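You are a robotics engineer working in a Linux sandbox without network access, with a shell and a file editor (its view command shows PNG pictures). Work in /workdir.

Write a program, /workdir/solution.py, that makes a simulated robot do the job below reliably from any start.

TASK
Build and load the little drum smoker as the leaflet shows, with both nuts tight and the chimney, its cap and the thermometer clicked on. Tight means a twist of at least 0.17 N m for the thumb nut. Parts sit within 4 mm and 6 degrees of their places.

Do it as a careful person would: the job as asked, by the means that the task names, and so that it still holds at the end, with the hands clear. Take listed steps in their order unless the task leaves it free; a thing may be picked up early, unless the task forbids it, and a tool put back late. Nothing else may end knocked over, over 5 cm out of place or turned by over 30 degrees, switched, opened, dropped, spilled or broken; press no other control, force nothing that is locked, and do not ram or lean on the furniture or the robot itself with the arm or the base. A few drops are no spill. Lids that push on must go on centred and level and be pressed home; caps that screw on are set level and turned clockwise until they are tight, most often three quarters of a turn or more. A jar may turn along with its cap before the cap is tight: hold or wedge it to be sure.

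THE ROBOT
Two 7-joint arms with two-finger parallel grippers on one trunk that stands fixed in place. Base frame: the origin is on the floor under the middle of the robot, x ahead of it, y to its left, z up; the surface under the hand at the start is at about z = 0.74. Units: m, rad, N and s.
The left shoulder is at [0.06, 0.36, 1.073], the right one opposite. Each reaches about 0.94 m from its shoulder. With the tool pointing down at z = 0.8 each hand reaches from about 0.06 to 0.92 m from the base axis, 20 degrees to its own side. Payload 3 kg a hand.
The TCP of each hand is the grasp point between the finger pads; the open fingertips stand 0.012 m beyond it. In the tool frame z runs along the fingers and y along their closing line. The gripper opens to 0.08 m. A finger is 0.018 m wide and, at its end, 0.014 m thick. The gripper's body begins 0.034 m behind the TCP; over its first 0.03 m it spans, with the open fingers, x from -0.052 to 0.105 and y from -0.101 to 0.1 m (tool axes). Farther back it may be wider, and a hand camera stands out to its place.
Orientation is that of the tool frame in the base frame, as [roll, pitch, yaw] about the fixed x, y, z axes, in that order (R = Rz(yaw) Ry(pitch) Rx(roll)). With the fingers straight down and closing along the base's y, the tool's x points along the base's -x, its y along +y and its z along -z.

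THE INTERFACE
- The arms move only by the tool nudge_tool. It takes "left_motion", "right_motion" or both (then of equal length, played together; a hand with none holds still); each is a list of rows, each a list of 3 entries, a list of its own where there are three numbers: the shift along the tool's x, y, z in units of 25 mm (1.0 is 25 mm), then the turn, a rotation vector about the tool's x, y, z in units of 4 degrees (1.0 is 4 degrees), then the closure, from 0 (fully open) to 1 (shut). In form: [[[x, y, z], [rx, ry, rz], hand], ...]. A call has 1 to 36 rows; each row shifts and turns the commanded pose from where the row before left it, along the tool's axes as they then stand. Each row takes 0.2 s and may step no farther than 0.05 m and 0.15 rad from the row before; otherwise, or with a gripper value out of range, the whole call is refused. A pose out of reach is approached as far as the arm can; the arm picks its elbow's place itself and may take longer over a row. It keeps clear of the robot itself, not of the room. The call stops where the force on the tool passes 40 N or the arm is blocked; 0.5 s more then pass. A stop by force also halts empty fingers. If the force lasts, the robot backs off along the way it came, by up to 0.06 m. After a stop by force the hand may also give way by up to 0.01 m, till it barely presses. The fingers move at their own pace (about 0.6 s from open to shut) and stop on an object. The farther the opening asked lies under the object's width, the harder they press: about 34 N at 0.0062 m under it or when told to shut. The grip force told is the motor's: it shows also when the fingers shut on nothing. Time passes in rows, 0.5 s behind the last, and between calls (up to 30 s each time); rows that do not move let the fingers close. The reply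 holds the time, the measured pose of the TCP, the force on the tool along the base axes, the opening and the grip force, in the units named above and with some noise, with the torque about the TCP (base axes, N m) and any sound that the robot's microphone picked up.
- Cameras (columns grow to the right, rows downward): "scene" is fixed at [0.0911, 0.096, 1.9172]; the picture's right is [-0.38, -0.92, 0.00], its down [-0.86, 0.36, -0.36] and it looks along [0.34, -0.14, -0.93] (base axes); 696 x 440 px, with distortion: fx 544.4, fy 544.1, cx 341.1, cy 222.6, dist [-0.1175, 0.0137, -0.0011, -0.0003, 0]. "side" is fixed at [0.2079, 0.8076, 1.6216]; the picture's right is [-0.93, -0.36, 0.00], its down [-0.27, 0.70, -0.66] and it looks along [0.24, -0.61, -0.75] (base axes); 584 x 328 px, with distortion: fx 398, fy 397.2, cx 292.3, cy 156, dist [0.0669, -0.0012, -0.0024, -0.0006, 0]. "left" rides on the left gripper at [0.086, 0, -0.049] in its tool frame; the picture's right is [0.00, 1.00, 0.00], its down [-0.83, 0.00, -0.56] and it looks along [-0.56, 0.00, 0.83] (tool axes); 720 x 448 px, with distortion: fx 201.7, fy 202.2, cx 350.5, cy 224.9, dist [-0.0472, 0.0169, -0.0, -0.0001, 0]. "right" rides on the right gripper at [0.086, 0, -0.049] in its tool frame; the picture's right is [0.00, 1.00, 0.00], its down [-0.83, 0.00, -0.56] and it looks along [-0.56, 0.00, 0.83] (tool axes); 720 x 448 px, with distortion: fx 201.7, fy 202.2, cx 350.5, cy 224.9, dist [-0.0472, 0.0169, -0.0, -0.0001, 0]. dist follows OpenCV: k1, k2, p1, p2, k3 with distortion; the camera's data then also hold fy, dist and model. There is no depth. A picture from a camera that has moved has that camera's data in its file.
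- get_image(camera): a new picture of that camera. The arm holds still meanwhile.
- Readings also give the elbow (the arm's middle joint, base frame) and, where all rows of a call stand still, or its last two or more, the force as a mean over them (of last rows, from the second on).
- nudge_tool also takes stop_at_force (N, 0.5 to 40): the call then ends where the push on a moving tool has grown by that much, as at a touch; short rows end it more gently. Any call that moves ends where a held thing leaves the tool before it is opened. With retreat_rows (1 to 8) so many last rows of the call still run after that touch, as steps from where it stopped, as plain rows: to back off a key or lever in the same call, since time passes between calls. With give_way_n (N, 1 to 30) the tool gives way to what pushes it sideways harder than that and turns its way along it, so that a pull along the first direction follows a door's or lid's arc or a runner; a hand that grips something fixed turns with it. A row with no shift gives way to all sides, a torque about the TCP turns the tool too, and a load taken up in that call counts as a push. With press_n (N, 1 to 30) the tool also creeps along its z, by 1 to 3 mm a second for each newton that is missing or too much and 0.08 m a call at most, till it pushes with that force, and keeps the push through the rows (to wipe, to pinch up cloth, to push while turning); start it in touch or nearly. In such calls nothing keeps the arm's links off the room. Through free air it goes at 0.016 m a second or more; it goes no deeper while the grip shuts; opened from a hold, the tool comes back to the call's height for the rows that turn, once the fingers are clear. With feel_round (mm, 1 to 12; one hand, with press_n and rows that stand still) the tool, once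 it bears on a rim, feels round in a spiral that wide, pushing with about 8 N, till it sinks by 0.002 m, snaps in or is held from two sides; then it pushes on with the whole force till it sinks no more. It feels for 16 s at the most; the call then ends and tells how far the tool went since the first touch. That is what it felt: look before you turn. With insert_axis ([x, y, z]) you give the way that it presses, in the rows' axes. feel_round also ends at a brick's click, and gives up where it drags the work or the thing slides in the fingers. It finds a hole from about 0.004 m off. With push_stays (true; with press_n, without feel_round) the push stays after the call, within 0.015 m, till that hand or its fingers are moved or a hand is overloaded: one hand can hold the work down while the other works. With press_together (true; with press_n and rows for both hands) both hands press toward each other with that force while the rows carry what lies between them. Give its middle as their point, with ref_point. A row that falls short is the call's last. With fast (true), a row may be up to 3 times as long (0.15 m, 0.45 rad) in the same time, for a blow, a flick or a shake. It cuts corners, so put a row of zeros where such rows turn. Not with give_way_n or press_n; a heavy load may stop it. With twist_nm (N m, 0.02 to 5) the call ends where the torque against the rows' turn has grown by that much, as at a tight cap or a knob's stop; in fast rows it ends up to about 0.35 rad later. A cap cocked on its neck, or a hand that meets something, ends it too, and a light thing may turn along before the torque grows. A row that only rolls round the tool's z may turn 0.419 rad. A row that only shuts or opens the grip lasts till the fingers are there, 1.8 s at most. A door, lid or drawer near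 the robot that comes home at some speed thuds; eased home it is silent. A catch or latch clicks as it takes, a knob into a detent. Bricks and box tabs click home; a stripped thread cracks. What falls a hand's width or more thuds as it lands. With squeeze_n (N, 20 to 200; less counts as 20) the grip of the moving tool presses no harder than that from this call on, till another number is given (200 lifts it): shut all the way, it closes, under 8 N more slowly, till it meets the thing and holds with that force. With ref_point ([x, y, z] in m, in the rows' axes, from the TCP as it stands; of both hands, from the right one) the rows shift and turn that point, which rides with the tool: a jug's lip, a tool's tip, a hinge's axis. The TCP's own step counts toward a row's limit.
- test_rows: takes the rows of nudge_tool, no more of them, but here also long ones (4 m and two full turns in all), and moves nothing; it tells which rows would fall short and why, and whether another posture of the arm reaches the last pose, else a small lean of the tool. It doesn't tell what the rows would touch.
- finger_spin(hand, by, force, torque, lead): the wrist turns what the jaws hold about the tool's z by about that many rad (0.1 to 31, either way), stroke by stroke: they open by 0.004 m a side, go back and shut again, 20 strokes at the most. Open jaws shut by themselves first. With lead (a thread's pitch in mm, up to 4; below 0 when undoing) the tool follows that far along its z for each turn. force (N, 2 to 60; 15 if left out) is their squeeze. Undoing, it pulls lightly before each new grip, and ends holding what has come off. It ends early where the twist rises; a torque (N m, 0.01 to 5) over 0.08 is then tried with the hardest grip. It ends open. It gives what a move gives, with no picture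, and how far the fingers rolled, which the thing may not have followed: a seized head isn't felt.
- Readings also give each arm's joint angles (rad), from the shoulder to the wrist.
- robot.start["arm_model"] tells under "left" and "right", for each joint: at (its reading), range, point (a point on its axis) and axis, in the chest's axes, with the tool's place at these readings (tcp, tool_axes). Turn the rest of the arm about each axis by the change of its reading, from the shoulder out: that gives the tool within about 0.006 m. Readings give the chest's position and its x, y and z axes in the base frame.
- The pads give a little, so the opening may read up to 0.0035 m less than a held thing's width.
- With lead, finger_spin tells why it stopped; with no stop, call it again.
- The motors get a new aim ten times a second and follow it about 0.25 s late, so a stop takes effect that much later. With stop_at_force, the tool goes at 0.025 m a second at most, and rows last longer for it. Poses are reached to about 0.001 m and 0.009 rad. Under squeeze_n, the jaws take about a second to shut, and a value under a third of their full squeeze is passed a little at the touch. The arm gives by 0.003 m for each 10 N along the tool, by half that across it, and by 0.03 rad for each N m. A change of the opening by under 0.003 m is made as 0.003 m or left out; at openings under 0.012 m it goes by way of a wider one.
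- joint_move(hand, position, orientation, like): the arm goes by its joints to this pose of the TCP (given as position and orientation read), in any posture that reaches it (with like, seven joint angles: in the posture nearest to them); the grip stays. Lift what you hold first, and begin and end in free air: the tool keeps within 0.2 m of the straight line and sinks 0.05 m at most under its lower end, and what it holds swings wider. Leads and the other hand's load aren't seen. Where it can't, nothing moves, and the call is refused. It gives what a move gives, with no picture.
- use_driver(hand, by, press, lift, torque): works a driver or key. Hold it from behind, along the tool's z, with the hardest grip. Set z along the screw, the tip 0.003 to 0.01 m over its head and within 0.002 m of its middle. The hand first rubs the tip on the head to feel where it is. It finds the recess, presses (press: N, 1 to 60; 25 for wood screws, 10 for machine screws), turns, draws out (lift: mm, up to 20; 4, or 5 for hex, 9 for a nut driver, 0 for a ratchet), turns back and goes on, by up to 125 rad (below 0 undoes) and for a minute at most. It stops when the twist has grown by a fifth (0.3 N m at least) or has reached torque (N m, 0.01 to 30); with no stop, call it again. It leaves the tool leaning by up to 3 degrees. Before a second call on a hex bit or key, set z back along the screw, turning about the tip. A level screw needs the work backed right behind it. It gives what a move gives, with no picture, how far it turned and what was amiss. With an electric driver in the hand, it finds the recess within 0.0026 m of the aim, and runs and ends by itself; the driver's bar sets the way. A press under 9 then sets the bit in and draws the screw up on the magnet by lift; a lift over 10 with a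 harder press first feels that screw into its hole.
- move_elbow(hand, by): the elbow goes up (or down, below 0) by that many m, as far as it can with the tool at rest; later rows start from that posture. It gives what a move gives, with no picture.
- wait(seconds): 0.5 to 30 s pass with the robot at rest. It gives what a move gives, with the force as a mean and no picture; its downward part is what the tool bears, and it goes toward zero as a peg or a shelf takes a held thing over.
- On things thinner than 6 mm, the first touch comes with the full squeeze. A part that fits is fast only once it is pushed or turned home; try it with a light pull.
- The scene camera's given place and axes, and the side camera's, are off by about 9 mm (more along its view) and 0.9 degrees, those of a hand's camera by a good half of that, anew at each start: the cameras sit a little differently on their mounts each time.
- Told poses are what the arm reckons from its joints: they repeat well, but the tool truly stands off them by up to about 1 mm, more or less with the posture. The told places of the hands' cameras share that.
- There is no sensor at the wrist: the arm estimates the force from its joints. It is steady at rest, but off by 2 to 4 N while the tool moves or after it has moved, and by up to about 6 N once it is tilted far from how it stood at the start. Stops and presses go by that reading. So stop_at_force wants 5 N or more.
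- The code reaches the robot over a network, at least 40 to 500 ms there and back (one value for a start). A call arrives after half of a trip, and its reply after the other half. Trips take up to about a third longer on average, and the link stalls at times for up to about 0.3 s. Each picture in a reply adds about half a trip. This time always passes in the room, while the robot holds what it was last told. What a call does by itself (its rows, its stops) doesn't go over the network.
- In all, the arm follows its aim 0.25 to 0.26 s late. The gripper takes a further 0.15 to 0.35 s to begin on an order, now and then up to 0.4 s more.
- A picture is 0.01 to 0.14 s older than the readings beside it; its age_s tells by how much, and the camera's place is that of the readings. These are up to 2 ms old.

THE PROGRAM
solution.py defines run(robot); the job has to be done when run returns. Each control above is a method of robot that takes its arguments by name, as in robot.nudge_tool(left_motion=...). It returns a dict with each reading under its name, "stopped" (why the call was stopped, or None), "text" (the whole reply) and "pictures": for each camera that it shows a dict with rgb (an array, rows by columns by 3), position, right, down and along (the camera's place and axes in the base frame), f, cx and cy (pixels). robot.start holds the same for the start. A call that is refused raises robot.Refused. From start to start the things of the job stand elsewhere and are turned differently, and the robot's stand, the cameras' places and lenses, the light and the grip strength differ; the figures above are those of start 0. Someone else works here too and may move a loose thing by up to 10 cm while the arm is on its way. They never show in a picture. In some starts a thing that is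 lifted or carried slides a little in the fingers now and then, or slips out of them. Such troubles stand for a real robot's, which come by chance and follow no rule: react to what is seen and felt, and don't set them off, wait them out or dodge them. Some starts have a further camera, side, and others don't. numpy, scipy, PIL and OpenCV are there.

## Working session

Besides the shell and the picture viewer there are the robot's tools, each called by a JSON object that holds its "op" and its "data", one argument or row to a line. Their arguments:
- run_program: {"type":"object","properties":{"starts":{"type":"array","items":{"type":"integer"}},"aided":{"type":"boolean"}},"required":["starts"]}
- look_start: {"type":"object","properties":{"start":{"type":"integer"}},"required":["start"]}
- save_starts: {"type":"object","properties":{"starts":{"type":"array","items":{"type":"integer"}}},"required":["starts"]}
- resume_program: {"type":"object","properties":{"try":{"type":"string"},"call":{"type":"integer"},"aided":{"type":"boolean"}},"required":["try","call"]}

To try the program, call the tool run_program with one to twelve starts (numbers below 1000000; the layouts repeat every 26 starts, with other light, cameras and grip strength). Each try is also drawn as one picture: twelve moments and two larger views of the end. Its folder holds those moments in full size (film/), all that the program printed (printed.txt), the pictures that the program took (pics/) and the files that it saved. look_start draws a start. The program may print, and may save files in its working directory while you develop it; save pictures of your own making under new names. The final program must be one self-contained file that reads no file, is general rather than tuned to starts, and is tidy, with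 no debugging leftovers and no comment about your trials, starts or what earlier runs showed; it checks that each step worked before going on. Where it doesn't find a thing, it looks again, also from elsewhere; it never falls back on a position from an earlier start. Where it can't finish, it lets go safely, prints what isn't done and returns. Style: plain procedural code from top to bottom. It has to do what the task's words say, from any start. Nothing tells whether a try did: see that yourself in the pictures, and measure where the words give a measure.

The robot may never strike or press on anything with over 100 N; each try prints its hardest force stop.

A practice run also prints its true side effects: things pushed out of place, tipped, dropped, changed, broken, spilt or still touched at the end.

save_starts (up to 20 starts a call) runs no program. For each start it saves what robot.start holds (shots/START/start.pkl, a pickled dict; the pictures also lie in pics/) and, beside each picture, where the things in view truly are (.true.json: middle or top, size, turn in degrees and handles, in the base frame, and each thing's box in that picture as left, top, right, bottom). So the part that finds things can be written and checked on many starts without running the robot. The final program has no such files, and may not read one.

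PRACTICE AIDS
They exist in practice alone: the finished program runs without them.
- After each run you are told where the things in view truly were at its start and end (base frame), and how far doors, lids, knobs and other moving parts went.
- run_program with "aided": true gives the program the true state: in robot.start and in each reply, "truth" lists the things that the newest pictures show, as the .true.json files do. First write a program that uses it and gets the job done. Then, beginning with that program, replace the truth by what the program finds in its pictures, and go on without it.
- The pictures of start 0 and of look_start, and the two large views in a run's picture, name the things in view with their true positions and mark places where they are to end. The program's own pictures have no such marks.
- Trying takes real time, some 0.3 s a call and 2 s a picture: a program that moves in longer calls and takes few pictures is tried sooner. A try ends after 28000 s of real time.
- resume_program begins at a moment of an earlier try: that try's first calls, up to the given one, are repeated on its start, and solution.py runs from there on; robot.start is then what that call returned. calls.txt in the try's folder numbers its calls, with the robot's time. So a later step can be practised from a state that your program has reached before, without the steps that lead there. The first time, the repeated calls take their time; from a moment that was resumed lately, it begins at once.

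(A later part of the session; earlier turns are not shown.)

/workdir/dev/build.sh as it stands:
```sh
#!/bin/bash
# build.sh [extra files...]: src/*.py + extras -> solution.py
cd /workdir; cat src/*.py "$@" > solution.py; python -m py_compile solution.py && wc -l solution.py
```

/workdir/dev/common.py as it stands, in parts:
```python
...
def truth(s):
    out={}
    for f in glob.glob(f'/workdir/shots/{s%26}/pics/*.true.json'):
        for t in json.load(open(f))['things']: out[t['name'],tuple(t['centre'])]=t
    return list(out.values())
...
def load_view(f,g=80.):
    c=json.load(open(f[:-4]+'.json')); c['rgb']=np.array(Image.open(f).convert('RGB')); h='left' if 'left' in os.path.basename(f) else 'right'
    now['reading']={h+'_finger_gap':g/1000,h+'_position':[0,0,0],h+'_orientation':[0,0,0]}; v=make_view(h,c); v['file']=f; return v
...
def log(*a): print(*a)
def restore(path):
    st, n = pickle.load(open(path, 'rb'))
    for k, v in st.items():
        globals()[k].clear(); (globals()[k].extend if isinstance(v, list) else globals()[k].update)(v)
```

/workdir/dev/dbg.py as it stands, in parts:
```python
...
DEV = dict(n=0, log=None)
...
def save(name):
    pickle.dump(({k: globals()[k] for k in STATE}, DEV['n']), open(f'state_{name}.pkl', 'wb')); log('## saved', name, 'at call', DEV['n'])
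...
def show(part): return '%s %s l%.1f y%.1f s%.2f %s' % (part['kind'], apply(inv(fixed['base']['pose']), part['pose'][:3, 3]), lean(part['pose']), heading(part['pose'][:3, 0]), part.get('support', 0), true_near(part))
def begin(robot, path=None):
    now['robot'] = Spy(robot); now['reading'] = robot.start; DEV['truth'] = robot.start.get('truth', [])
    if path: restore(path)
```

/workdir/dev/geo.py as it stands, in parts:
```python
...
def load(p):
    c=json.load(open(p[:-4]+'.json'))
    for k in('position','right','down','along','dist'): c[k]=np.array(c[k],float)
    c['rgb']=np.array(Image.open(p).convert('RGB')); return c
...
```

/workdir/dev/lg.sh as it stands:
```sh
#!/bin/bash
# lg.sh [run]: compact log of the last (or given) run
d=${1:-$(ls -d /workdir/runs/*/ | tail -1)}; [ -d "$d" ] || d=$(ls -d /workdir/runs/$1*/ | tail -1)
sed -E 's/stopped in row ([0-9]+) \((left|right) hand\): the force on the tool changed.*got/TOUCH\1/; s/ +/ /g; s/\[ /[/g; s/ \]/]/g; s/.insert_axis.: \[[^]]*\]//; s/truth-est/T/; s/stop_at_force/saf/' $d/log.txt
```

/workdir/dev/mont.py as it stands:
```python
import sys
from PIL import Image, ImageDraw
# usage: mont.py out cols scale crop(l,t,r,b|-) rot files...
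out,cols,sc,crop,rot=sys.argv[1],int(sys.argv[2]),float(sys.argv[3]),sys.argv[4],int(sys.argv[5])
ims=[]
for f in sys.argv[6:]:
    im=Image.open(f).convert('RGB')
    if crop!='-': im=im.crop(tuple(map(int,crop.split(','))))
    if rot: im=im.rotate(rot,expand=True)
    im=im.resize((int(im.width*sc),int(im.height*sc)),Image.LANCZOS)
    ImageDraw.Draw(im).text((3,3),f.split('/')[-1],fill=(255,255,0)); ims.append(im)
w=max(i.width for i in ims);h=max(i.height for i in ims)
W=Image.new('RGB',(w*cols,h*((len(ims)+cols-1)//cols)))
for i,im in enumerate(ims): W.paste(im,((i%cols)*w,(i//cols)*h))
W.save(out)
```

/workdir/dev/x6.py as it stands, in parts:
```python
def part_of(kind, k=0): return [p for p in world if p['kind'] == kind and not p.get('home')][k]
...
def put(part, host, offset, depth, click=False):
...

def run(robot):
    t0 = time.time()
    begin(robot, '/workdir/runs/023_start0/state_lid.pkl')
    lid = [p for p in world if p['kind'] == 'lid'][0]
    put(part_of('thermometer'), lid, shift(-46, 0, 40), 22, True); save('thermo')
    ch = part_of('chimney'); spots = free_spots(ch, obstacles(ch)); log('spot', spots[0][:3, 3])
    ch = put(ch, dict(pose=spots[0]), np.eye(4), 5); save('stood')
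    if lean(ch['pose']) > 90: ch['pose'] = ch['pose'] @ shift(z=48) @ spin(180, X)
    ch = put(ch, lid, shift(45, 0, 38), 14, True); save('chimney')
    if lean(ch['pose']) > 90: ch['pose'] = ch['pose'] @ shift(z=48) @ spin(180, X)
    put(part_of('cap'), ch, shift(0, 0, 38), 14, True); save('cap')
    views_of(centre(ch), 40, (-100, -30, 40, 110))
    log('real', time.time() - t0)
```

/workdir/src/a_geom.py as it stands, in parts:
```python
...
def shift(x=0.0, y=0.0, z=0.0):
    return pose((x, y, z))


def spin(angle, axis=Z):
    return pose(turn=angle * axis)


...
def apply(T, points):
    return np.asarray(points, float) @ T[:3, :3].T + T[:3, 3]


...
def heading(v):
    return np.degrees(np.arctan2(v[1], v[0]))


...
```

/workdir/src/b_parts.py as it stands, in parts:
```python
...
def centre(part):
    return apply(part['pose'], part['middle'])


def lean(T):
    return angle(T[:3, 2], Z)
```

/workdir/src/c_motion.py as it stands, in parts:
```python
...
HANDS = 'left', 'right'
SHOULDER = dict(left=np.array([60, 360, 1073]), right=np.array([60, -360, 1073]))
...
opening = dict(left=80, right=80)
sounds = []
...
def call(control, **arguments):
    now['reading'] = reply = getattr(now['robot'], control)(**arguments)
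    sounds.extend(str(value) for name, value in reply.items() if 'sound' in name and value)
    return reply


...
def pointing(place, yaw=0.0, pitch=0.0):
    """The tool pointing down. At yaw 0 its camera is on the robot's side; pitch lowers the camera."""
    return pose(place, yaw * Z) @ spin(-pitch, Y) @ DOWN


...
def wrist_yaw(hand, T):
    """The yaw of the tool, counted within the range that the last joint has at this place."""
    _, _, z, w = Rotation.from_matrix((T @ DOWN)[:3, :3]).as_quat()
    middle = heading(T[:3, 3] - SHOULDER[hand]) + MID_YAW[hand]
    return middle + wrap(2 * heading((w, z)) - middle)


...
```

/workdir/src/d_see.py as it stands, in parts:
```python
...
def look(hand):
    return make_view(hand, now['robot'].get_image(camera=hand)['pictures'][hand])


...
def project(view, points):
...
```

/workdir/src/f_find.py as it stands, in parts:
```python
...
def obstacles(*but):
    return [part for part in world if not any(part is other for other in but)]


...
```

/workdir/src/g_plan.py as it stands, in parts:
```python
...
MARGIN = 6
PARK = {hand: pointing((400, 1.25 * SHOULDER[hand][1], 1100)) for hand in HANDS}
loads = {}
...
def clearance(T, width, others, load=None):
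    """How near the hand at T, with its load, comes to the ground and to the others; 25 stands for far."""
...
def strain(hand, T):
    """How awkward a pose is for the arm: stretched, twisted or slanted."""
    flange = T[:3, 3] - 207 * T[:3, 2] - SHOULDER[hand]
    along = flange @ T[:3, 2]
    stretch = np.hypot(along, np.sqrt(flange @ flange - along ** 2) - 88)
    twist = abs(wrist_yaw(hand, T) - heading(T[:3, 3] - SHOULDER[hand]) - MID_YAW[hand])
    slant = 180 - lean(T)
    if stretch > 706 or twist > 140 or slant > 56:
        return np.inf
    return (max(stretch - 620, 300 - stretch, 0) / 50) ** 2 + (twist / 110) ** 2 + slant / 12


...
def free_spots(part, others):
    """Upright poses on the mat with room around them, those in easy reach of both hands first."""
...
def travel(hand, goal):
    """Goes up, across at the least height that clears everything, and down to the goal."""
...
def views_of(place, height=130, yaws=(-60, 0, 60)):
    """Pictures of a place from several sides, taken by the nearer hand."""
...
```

View /workdir/v/a.png

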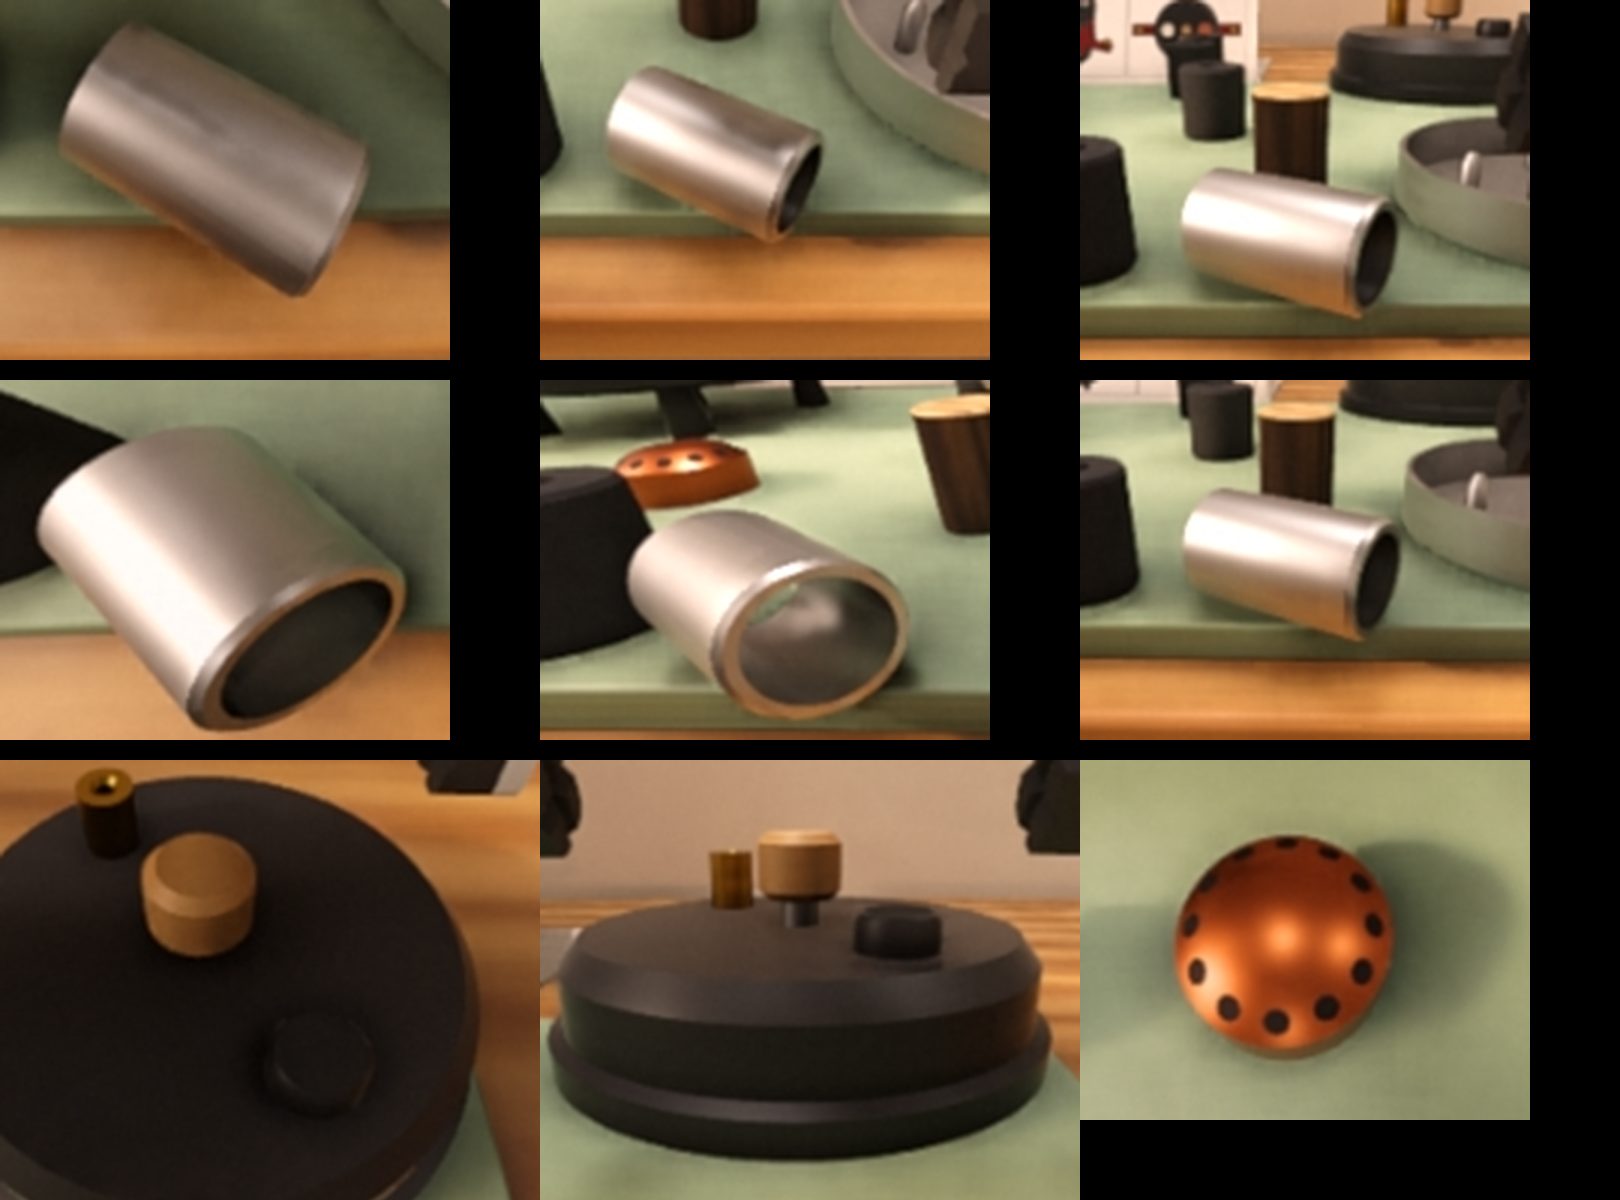

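```bash
cd /workdir && python - <<'E'
import re
s=open('src/c_motion.py').read()
s=s.replace("    sounds.extend(str(value) for name, value in reply.items() if 'sound' in name and value)\n","    if reply.get('heard'):\n        sounds.append(str(reply['heard']))\n")
open('src/c_motion.py','w').write(s)
s=open('src/g_plan.py').read()
s=s.replace("PARK = {hand: pointing((400, 1.25 * SHOULDER[hand][1], 1100)) for hand in HANDS}","PARK = {hand: pointing((340, 1.5 * SHOULDER[hand][1], 1100)) for hand in HANDS}")
s=s.replace("    return (max(stretch - 620, 300 - stretch, 0) / 50) ** 2 + (twist / 110) ** 2 + slant / 12","    across = -np.sign(SHOULDER[hand][1]) * (flange + SHOULDER[hand])[1]\n    return (max(stretch - 620, 300 - stretch, 0) / 50) ** 2 + (max(across, 0) / 150) ** 2 + (twist / 110) ** 2 + slant / 12")
open('src/g_plan.py','w').write(s)
s=open('dev/x6.py').read()
s=s[:s.index('def run(robot)')]+'''def run(robot):
    t0 = time.time()
    begin(robot, '/workdir/runs/023_start0/state_lid.pkl')
    lid = [p for p in world if p['kind'] == 'lid'][0]
    ch = part_of('chimney'); log(show(ch), ch['pose'][:3, 2]); opening['right'] = 80
    for s in 1, -1:
        T = pointing(centre(ch) + 48 * Z, heading(s * ch['pose'][:3, 2]), 12)
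        log('strain', strain('right', T), clearance(T, 80, world), wrist_yaw('right', T))
        try: travel('right', T); look('right')
        except Trouble as e: log(e)
    spots = free_spots(ch, obstacles(ch)); log('spot', spots[0][:3, 3])
    ch = put(ch, dict(pose=spots[0]), np.eye(4), 5); save('stood')
    if lean(ch['pose']) > 90: ch['pose'] = ch['pose'] @ shift(z=48) @ spin(180, X); log('flipped')
    ch = put(ch, lid, shift(45, 0, 38), 14, True); save('chimney')
    if lean(ch['pose']) > 90: ch['pose'] = ch['pose'] @ shift(z=48) @ spin(180, X); log('flipped')
    put(part_of('cap'), ch, shift(0, 0, 38), 14, True); save('cap')
    views_of(centre(ch), 60, (-100, -30, 40))
    log([t for t in DEV['truth'] if t['centre'][2] > 0.9])
    log('real', time.time() - t0)
'''
open('dev/x7.py','w').write(s)
E
dev/build.sh dev/dbg.py dev/x7.py; python - <<'E'
import sys; sys.path.insert(0,'/workdir/dev')
from common import *
for s in range(26):
    print(s,[(t['tilt'],t['yaw'],t['centre'][2]) for t in truth(s) if t['name'].endswith('chimney') or 'chimney' in t['name'] and 'cap' not in t['name']])
print(truth(0)[0]); print({t['name'] for s in range(26) for t in truth(s)})
E
```

```text
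1139 solution.py
0 []
1 []
2 []
3 []
4 []
5 []
6 []
7 []
8 []
9 []
10 []
11 []
12 []
13 []
14 []
15 []
16 []
17 []
18 []
19 []
20 []
21 []
22 []
23 []
24 []
25 []
{'name': 'charcoal basket', 'centre': [0.438, -0.307, 0.762], 'size': [0.132, 0.132, 0.021], 'yaw': 93.0, 'tilt': 0, 'foot_top_z': [0.752, 0.773], 'box': [-115, -28, -80, 31]}
{'charcoal basket', 'thumb nut', 'hanging rod', 'smoker drum', 'briquette', 'hickory chunk', 'smoker lid', 'sausage hanger'}
```

{"op": "resume_program", "data": {
  "try": "023_start0",
  "call": 304,
  "aided": true
}}

```text
start 0: the program ran to its end; ended at 836 s after 77 calls; force stops 0; side effects: none; picture: runs/025_start0/film.png
truly, at the start (base frame, m): charcoal basket middle [0.438, -0.307, 0.762], turned 93.0 degrees; briquette middle [0.725, -0.139, 0.769], turned -84.0 degrees; briquette middle [0.665, -0.139, 0.769], turned -124.0 degrees; briquette middle [0.551, -0.165, 0.769], turned -143.0 degrees; briquette middle [0.39, -0.141, 0.769], turned -10.0 degrees; hickory chunk middle [0.456, -0.203, 0.771], turned -74.0 degrees; smoker drum middle [0.505, 0.456, 0.812], turned -4.0 degrees; hanging rod middle [0.411, 0.12, 0.767], turned -90.0 degrees; hanging rod middle [0.466, 0.12, 0.767], turned -90.0 degrees; sausage hanger middle [0.537, 0.26, 0.817], turned 0.0 degrees; sausage hanger middle [0.577, 0.26, 0.817], turned 0.0 degrees; sausage hanger middle [0.617, 0.26, 0.817], turned 0.0 degrees; sausage hanger middle [0.657, 0.26, 0.817], turned 0.0 degrees; smoker lid middle [0.707, -0.313, 0.785], turned -146.0 degrees; thumb nut middle [0.373, 0.0, 0.763], turned 140.0 degrees; thumb nut middle [0.472, -0.005, 0.763], turned -90.0 degrees
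truly, at the end (base frame, m): smoker drum middle [0.617, 0.055, 0.882], turned -90.0 degrees; smoker lid middle [0.618, 0.054, 0.967], turned -89.0 degrees; thumb nut middle [0.373, 0.0, 0.763], turned 140.0 degrees; thumb nut middle [0.472, -0.005, 0.763], turned -90.0 degrees; chimney middle [0.619, 0.008, 0.996], turned -150.0 degrees; chimney cap middle [0.619, 0.007, 1.02], turned -90.0 degrees; lid thermometer middle [0.459, 0.297, 0.771], turned -115.0 degrees; fire bowl middle [0.617, 0.055, 0.796], turned -90.0 degrees; green prep board middle [0.547, 0.055, 0.795], turned -90.0 degrees; drum smoker leaflet middle [0.869, 0.028, 0.873], turned -93.0 degrees
```

```bash
cd /workdir && dev/lg.sh 025 | cut -c1-300; ls runs/025_start0/pics/*.png | xargs -n1 basename | tr '\n' ' '
```

```text
chimney [277.8 -254.5 15.2] l90.0 y-118.1 s0.70 T [-0.3 -0. -0.3] tilt 91 yaw 180.0 [0.5 0.8 -0.]
strain 2.4643396730928844 25 58.046484392737455
305 t665 r nudge 19 [257.1 -241.6 63.5] y58 l12.1 F [-0.7 0.3 0.2] Mz0.18 gap 80.0/0 
306 pic right
strain inf 25 238.04648439273748
307 t672 r nudge 28 [256.7 -242. 62.] y238 l12.2 F [-0.7 -1. -0.6] Mz-0.12 gap 80.0/0 
308 pic right
spot [430.5 104.3 751.5]
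plans chimney 18
309 t676 l nudge 6 [-484.2 -276.4 349.4] y0 l0.3 F [0.6 -0.1 1.5] Mz0.04 gap 21.7/0 
311 t683 r nudge 29 [246.8 -236.8 79.1] y58 l44.9 F [2. -0.1 -1.2] Mz-0.22 gap 40.9/0 
312 pic right
above chimney [277.6 -254.9 15.4] l89.7 y58.1 s0.63 T [0.2 -0.2 -0.6] tilt 91 yaw 180.0 [-0.4 0.1 0.3 0.3 -0.2 0.1]
313 t689 r nudge 24 {'saf': 8} [247.5 -236.3 19.7] y58 l44.8 F [0.3 0.3 -0.7] Mz0.09 gap 40.9/0 
314 pic right
at chimney [277.5 -254.8 14.9] l88.9 y57.9 s0.69 T [0.1 -0.3 -0.5] tilt 91 yaw 180.0 [0.1 0.1 -0.5 0.7 -0.4 -0.1]
315 t691 r nudge 1 [247.5 -236.2 20.3] y58 l44.8 F [0.4 0. -0.6] Mz0.05 gap 28.2/34 
316 t693 r nudge 5 [247.3 -236.7 81.1] y58 l44.8 F [0.5 0.8 -1.6] Mz-0.11 gap 28.2/35 
317 t698 r nudge 16 [-46.5 -190.6 49.2] y32 l44.3 F [-2.1 -0.1 0.3] Mz0.19 gap 28.2/34 
318 pic right
load [-0.2 0. 0.3 0. 0.7 -0.] 0.54 in hand [20.6 -0.1 29.3] was chimney [-48.1 -185.3 14.] l0.3 y31.7 s0.00 T [0.4 -0.6 -1.4] tilt 179 yaw -148.0
 now chimney [-48.2 -185.1 13.9] l0.6 y31.7 s0.54 T [-0.1 -0.9 -1.4] tilt 179 yaw -148.0
319 t700 r nudge 2 [-46.5 -189.6 39.4] y32 l43.9 F [-2.1 0.4 -0.6] Mz0.20 gap 28.2/34 
320 t702 r nudge 4 {'saf': 6} [-46.7 -189.6 36.2] y32 l44.1 F [-1.9 0.1 -0.1] Mz0.23 gap 28.2/34 TOUCH4 
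down True [0.4 0.1 1.4 -0. 0. 0.2]
321 t703 r nudge 1 [-47. -189.8 36.3] y32 l44.0 F [-1.8 0.2 -0.1] Mz0.23 gap 37.2/0 
322 t705 r nudge 4 [-46.6 -189.6 61.4] y32 l44.0 F [-1.6 0.3 0.4] Mz-0.11 gap 37.2/0 
323 t706 r nudge 2 [-46.6 -190.4 101.1] y32 l44.1 F [-0.6 0.3 0.2] Mz-0.02 gap 37.2/0 
324 pic right
set chimney [-49.9 -185.8 1.7] l0.9 y32.2 s0.56 T [1. -0.1 -1.1] tilt 180 yaw -148.0 [-0.3 1. 1.6 0.6 -0.8 0.2]
## saved stood at call 324
plans chimney 90
325 t716 r nudge 28 [595.7 -275.3 348.] y0 l0.4 F [0. 0.4 -0.2] Mz0.08 gap 37.2/0 
327 t722 l nudge 22 [-49.7 -186.9 98.7] y-73 l0.8 F [1. 0. -0.2] Mz0.14 gap 40.6/0 
328 pic left
above chimney [-50.5 -186.4 2.1] l0.9 y-72.8 s0.68 T [1.6 -0.7 -1.6] tilt 180 yaw -148.0 [-0.6 0.6 0.4 -0.1 0. 0.]
329 t728 l nudge 25 {'saf': 8} [-50.1 -184.7 39.9] y-73 l1.1 F [1.3 0.7 1.4] Mz0.07 gap 40.6/0 
330 pic left
at chimney [-49.6 -186. 1.2] l0.9 y-72.8 s0.65 T [1.3 0.2 -0.6] tilt 180 yaw -148.0 [0.4 -1. -0.9 -0.1 -0. -0.]
331 t731 l nudge 1 [-50.1 -185.1 39.6] y-73 l1.2 F [1.5 0.5 1.7] Mz0.09 gap 29.3/34 
332 t733 l nudge 5 [-50.4 -185.1 99.] y-73 l1.2 F [1.3 1.9 -0.3] Mz0.04 gap 29.3/34 
333 t737 l nudge 14 [45.3 1.2 280.4] y-75 l0.4 F [0.7 2.2 0.1] Mz0.13 gap 29.3/34 
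334 pic left
load [0.2 -0.2 -0.1 0.3 -1.1 0.] 0.65 in hand [0.1 -0.4 38.5] was chimney [44.9 0.2 242.3] l0.3 y-74.9 s0.00 T [0.8 0.8 -0.7] tilt 180 yaw -150.0
 now chimney [44.7 -0.1 242.4] l0.9 y-74.9 s0.65 T [1. 0.2 -0.8] tilt 180 yaw -150.0
host [-0.1 -1.7 -0.1 -0. -0. 0.] 0.8875035365353736
335 t739 l nudge 2 [46.1 -0.7 271.5] y-75 l0.4 F [0.3 1.4 0.7] Mz0.11 gap 29.3/34 
336 t740 l nudge 1 [46.2 0.3 272.4] y-74 l0.7 F [-0.3 1.8 0.2] Mz0.06 gap 29.3/34 
337 t741 l nudge 1 [46.2 0.3 272.2] y-75 l0.7 F [-0.6 1.5 0.3] Mz0.08 gap 29.3/34 
338 t744 l nudge 8 {'saf': 6} [46.4 0.1 259.1] y-75 l0.3 F [-0.1 1.8 1.1] Mz-0.06 gap 29.3/35 TOUCH8 
down True [0.1 -0.2 1.3 -0.1 0.1 -0.1]
339 pic left
340 t746 l nudge 6 {'press_n': 8, } [47.2 0.8 259.5] y-75 l0.4 F [-2. 2.8 7.9] Mz-0.06 gap 29.3/34 
press [0.7 -1. 1.7 -0.2 -0.1 -0.2] []
341 t749 l nudge 6 {'press_n': 12, } [47.3 0.8 259.5] y-75 l0.5 F [-3.6 2.1 12.7] Mz-0.02 gap 29.3/34 
press [0.7 -1.1 1.7 -0.4 -0.1 -0.2] []
342 t751 l nudge 6 {'press_n': 16, } [47.3 0.8 259.5] y-75 l0.5 F [-4.6 2.9 16.4] Mz-0.04 gap 29.3/34 
press [0.7 -1.1 1.7 -0.5 -0. -0.3] []
343 t753 l nudge 6 {'press_n': 22, } [47.4 0.9 259.4] y-75 l0.6 F [-5.8 3.9 21.3] Mz-0.04 gap 29.3/34 
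press [0.8 -1.2 1.6 -0.6 -0.1 -0.2] []
344 t755 l nudge 6 {'press_n': 30, } [47.6 1.2 259.4] y-75 l0.9 F [-8.4 5.7 29.4] Mz-0.05 gap 29.3/34 
press [1.1 -1.4 1.6 -0.8 -0.3 -0.2] []
clock: 755.1
left_position: [0.6177, 0.0082, 1.0111]
left_orientation: [3.131, 0.012, 1.836]
left_wr ce: [0.25, -0.04, -1.53]
right_torque: [0.01, -0.06, -0.05]
right_finger_gap: 0.0372
right_finger_force: 0.0
right_joint angles: [1.899, 0.841, -2.578, 2.62, 0.431, 1.302, -0.969]
right_elbow: [0.041, -0.167, 1.3362]
left joints allow a turn about the tool's z of: [3.316, -2.967]
chest position: [-0.0009, 0.0003, 1.0729]
chest axes: [[1.0, 0.0, 0.0008], [0.0, 1.0, -0.0001], [-0.0008, 0.0001, 1.0]]
345 pic left
346 t758 l nudge 1 [48.2 2.1 258.] y-75 l1.0 F [0.1 0.8 0.4] Mz0.07 gap 37.2/0 
347 t759 l nudge 4 [47. 1.9 266.8] y-75 l0.3 F [1.4 2.3 -0.8] Mz0.02 gap 37.2/0 
348 t761 l nudge 2 [48. 2. 282.9] y-75 l1.1 F [1.8 1.7 -1.4] Mz0.05 gap 37.2/0 
349 t762 l nudge 2 [48.3 1.3 322.8] y-75 l1.1 F [1.7 0.7 -0.2] Mz0.02 gap 37.2/0 
350 pic left
set chimney [46.1 2.1 221.5] l1.0 y-74.9 s0.66 T [1. 0.2 -0.8] tilt 180 yaw -150.0 [2. -1.8 1.5 -1.2 -0.2 -0.2]
## saved chimney at call 350
plans cap 54
351 t769 l nudge 20 [-483.4 -277.7 348.9] y0 l0.3 F [1.6 0.9 0.4] Mz0.06 gap 37.2/0 
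353 t776 r nudge 23 [128.5 -132.9 76.] y75 l0.2 F [0.1 -0.2 -1.3] Mz-0.01 gap 48.1/0 
354 pic right
above cap [128.3 -131.4 2.1] l0.0 y75.1 s0.71 T [0.4 -0.4 -1.4] tilt 0 yaw -90.0 [0.2 -0. 0.3 0. -0. 0.]
355 t782 r nudge 25 {'saf': 8} [129.7 -130.8 15.9] y75 l0.2 F [0.1 -0.8 -0.3] Mz0.23 gap 48.1/0 
356 pic right
at cap [127.9 -131.4 1.3] l0.0 y75.1 s0.80 T [0.4 -0.7 -0.6] tilt 0 yaw -90.0 [0. 0.3 -0.8 0. -0. -0.]
357 t785 r nudge 1 [129.5 -131. 15.9] y75 l0.4 F [0.2 -0.8 -0.2] Mz0.20 gap 36.4/34 
358 t787 r nudge 5 [129.9 -130.8 76.1] y75 l0.4 F [-1. -0.5 -0.3] Mz-0.13 gap 36.4/34 
359 t791 r nudge 13 [46.1 0.1 296.5] y75 l0.8 F [-0.3 0.1 -1.9] Mz0.08 gap 36.4/34 
360 pic right
load [0.4 -0. -0.7 -0.1 -0.7 -0.] 0.51 in hand [0.6 -0.1 14.4] was cap [45. 0.6 282.4] l1.0 y75.3 s0.00 T [0.5 -0.8 -0.7] tilt 1 yaw -90.0
 now cap [45.4 0.5 283.1] l0.5 y75.3 s0.51 T [0.6 -0.3 -1.4] tilt 1 yaw -90.0
host [0.1 -0.3 -0.1 0. 0. -0.] 0.5753521551958052
361 t793 r nudge 2 [46.9 1.4 288.1] y75 l0.8 F [-0.1 -0.3 -2.2] Mz0.14 gap 36.4/34 
362 t796 r nudge 8 {'saf': 6} [46.6 1.6 274.] y75 l0.9 F [-0.7 -1.2 -1.] Mz0.12 gap 36.4/34 TOUCH8 
down True [-0.1 0.2 0.1 -0.1 -0.2 0.2]
363 pic right
364 t799 r nudge 6 {'press_n': 8, } [46.4 1.9 273.4] y75 l0.8 F [-2.2 -1.5 6.7] Mz0.13 gap 36.4/34 
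press [0.2 0.4 -0.5 0.1 -0.2 0.1] []
365 t801 r nudge 6 {'press_n': 12, } [46.3 1.9 273.4] y75 l0.7 F [-0.8 -1.8 10.2] Mz0.11 gap 36.4/34 
press [0.2 0.5 -0.5 0.2 -0.3 0.1] []
366 t803 r nudge 6 {'press_n': 16, } [46.2 1.9 273.] y75 l0.8 F [-2. -2.5 15.1] Mz0.06 gap 36.4/34 
press [0.2 0.6 -0.9 0.1 0. 0.1] []
367 t805 r nudge 6 {'press_n': 22, } [45.9 1.9 268.9] y75 l0.5 F [-1.1 -1. 21.9] Mz0.13 gap 36.4/34 
press [0.2 0.9 -5. 0.3 -0.1 0.1] []
368 t807 r nudge 6 {'press_n': 30, } [45.9 2.1 268.7] y75 l0.5 F [-2.7 -1.6 29.6] Mz0.13 gap 36.4/34 
press [0.4 0.9 -5.2 0.4 -0.2 0.1] []
clock: 807.2
left_position: [0.338, 0.539, 1.0999]
left_orientation: [3.14, 0.007, -3.14]
left_wrist ht_mean force: [-2.77, -1.66, 28.79]
right_torque: [0.13, 0.1, 0.13]
right_finger_gap: 0.0364
right_finger_force: 34.3
right_joint angles: [1.447, 0.754, -1.143, 1.585, 0.7, 1.276, -1.119]
right_elbow: [0.1641, -0.13, 1.2801]
right joints allow a turn about the tool's z of: [3.316, -2.793]
chest position: [-0.0006, -0.0, 1.073]
chest axes: [[1.0, 0.0, 0.0007], [0.0, 1.0, 0.0], [-0.0007, 0.0, 1.0]]
369 pic right
370 t810 r nudge 1 [46.7 2.5 268.3] y75 l0.5 F [-0.4 -0.3 -1.9] Mz-0.01 gap 44.4/0 
371 t812 r nudge 4 [46.9 1. 277.9] y75 l1.0 F [-1.2 -0.6 -1.5] Mz-0.18 gap 44.4/0 
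372 t813 r nudge 2 [47.1 2.6 293.3] y75 l0.6 F [-0.9 -0.7 -1.6] Mz-0.15 gap 44.4/0 
373 t815 r nudge 2 [45.9 2.8 333.3] y75 l0.6 F [-0.7 -0.5 -1.] Mz-0.02 gap 44.4/0 
374 pic right
set cap [43.2 3.7 254.7] l0.9 y75.2 s0.51 T [-0.8 -3.2 4.1] tilt 0 yaw -90.0 [1.8 2.2 -4.8 0.1 -0.1 0.1]
## saved cap at call 374
375 t820 r nudge 20 [594.7 -277.6 348.6] y0 l0.1 F [-0.3 0.4 -0.5] Mz0.01 gap 44.4/0 
376 t827 l nudge 26 [47.6 2. 303.3] y-155 l11.9 F [0.9 1.9 0.3] Mz0.05 gap 80.0/0 
377 pic left
378 t831 l nudge 12 [48.3 2.7 305.9] y-85 l11.8 F [0.4 0.1 0.3] Mz0.16 gap 80.0/0 
379 pic left
380 t835 l nudge 13 [47.3 1.8 303.9] y-15 l11.7 F [1.4 0.5 2.2] Mz0.00 gap 80.0/0 
381 pic left
[{'name': 'smoker lid', 'centre': [0.618, 0.054, 0.967], 'size': [0.159, 0.159, 0.066], 'yaw': -89.0, 'tilt': 0, 'foot_top_z': [0.934, 1.0]}, {'name': 'chimney', 'centre': [0.619, 0.008, 0.996], 'size': [0.029, 0.029, 0.048], 'yaw': -150.0, 'tilt': 180, 'foot_top_z': [0.972, 1.02]}, {'name': 'chimne
real 354.5726752281189
355_right.png 357_right.png 359_right.png 363_right.png 365_right.png 370_right.png 376_right.png 380_left.png 382_left.png 387_left.png 392_left.png 398_left.png 403_left.png 408_right.png 410_right.png 414_right.png 417_right.png 423_right.png 428_right.png 432_left.png 434_left.png 436_left.png 
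```

```bash
cd /workdir && P=runs/025_start0/pics; python dev/mont.py v/a.png 3 1.6 200,90,540,380 180 $P/355_right.png $P/357_right.png $P/363_right.png $P/365_right.png $P/376_right.png $P/380_left.png $P/382_left.png $P/387_left.png $P/403_left.png
```

```text
(no output)
```

View /workdir/v/a.png

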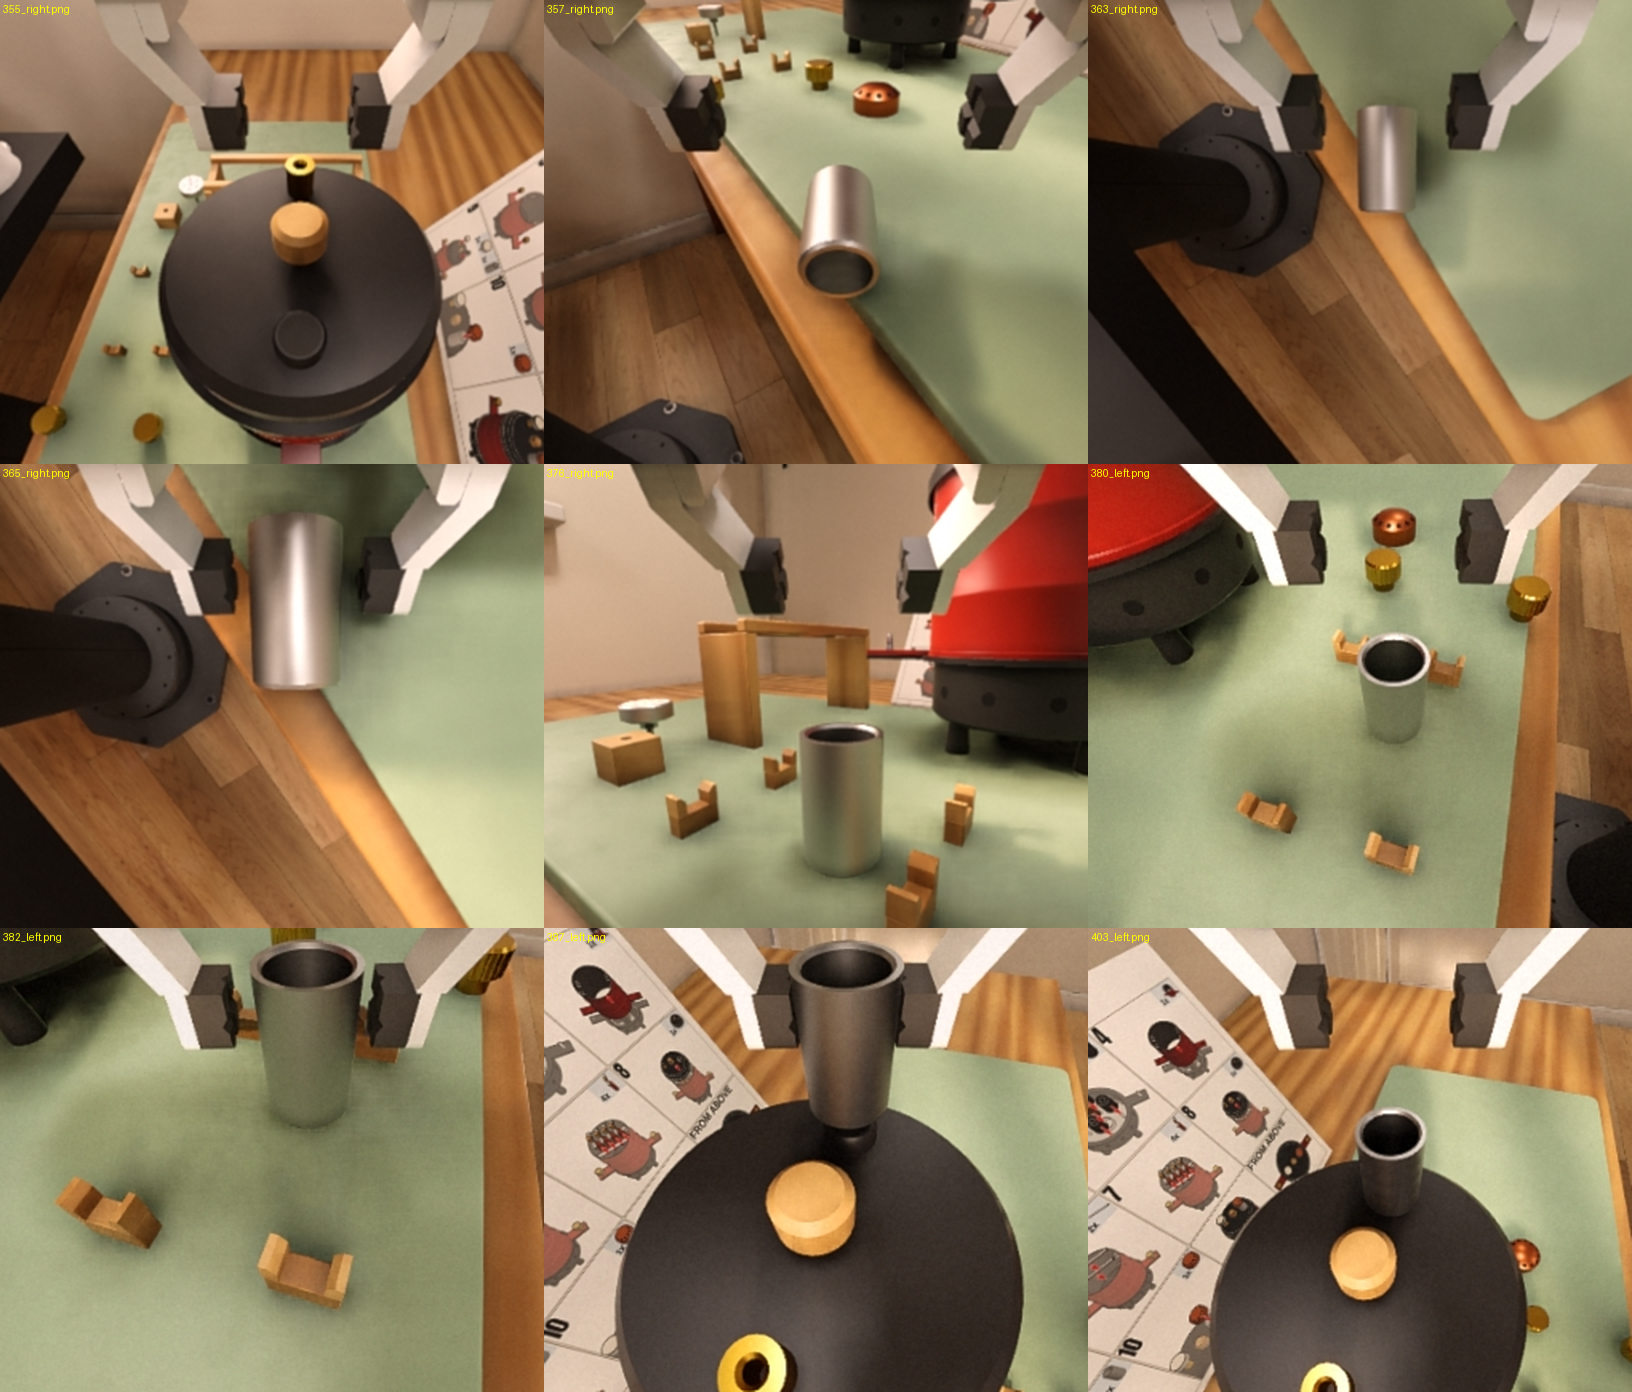

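```bash
cd /workdir && cat > dev/t24.py <<'E'
from common import *
restore('/workdir/runs/025_start0/state_stood.pkl')
P='/workdir/runs/025_start0/pics/'
ch0=[p for p in pickle.load(open('/workdir/runs/023_start0/state_lid.pkl','rb'))[0]['world'] if p['kind']=='chimney'][0]
ch1=[p for p in world if p['kind']=='chimney'][0]
tiles=[]
for f,ch in ('357_right',ch0),('359_right',ch0),('363_right',ch0),('365_right',ch0),('376_right',ch1),('380_left',ch1),('382_left',ch1):
    v=load_view(P+f+'.png',41)
    u=project(v,apply(ch['pose'],ch['cloud'])); c=(u.min(0)+u.max(0))/2; r=(u.max(0)-u.min(0)).max()/2+6; k=400/(2*r)
    im=cv2.warpAffine(np.uint8(v['image']),np.array([[-k,0,k*(c[0]+r)],[0,-k,k*(c[1]+r)]]),(400,400),flags=cv2.INTER_CUBIC); tiles.append(im)
tiles.append(tiles[0]*0)
Image.fromarray(np.vstack([np.hstack(tiles[:4]),np.hstack(tiles[4:])])).save('/workdir/v/a.png')
E
cd dev && python t24.py
```

```text
(no output)
```

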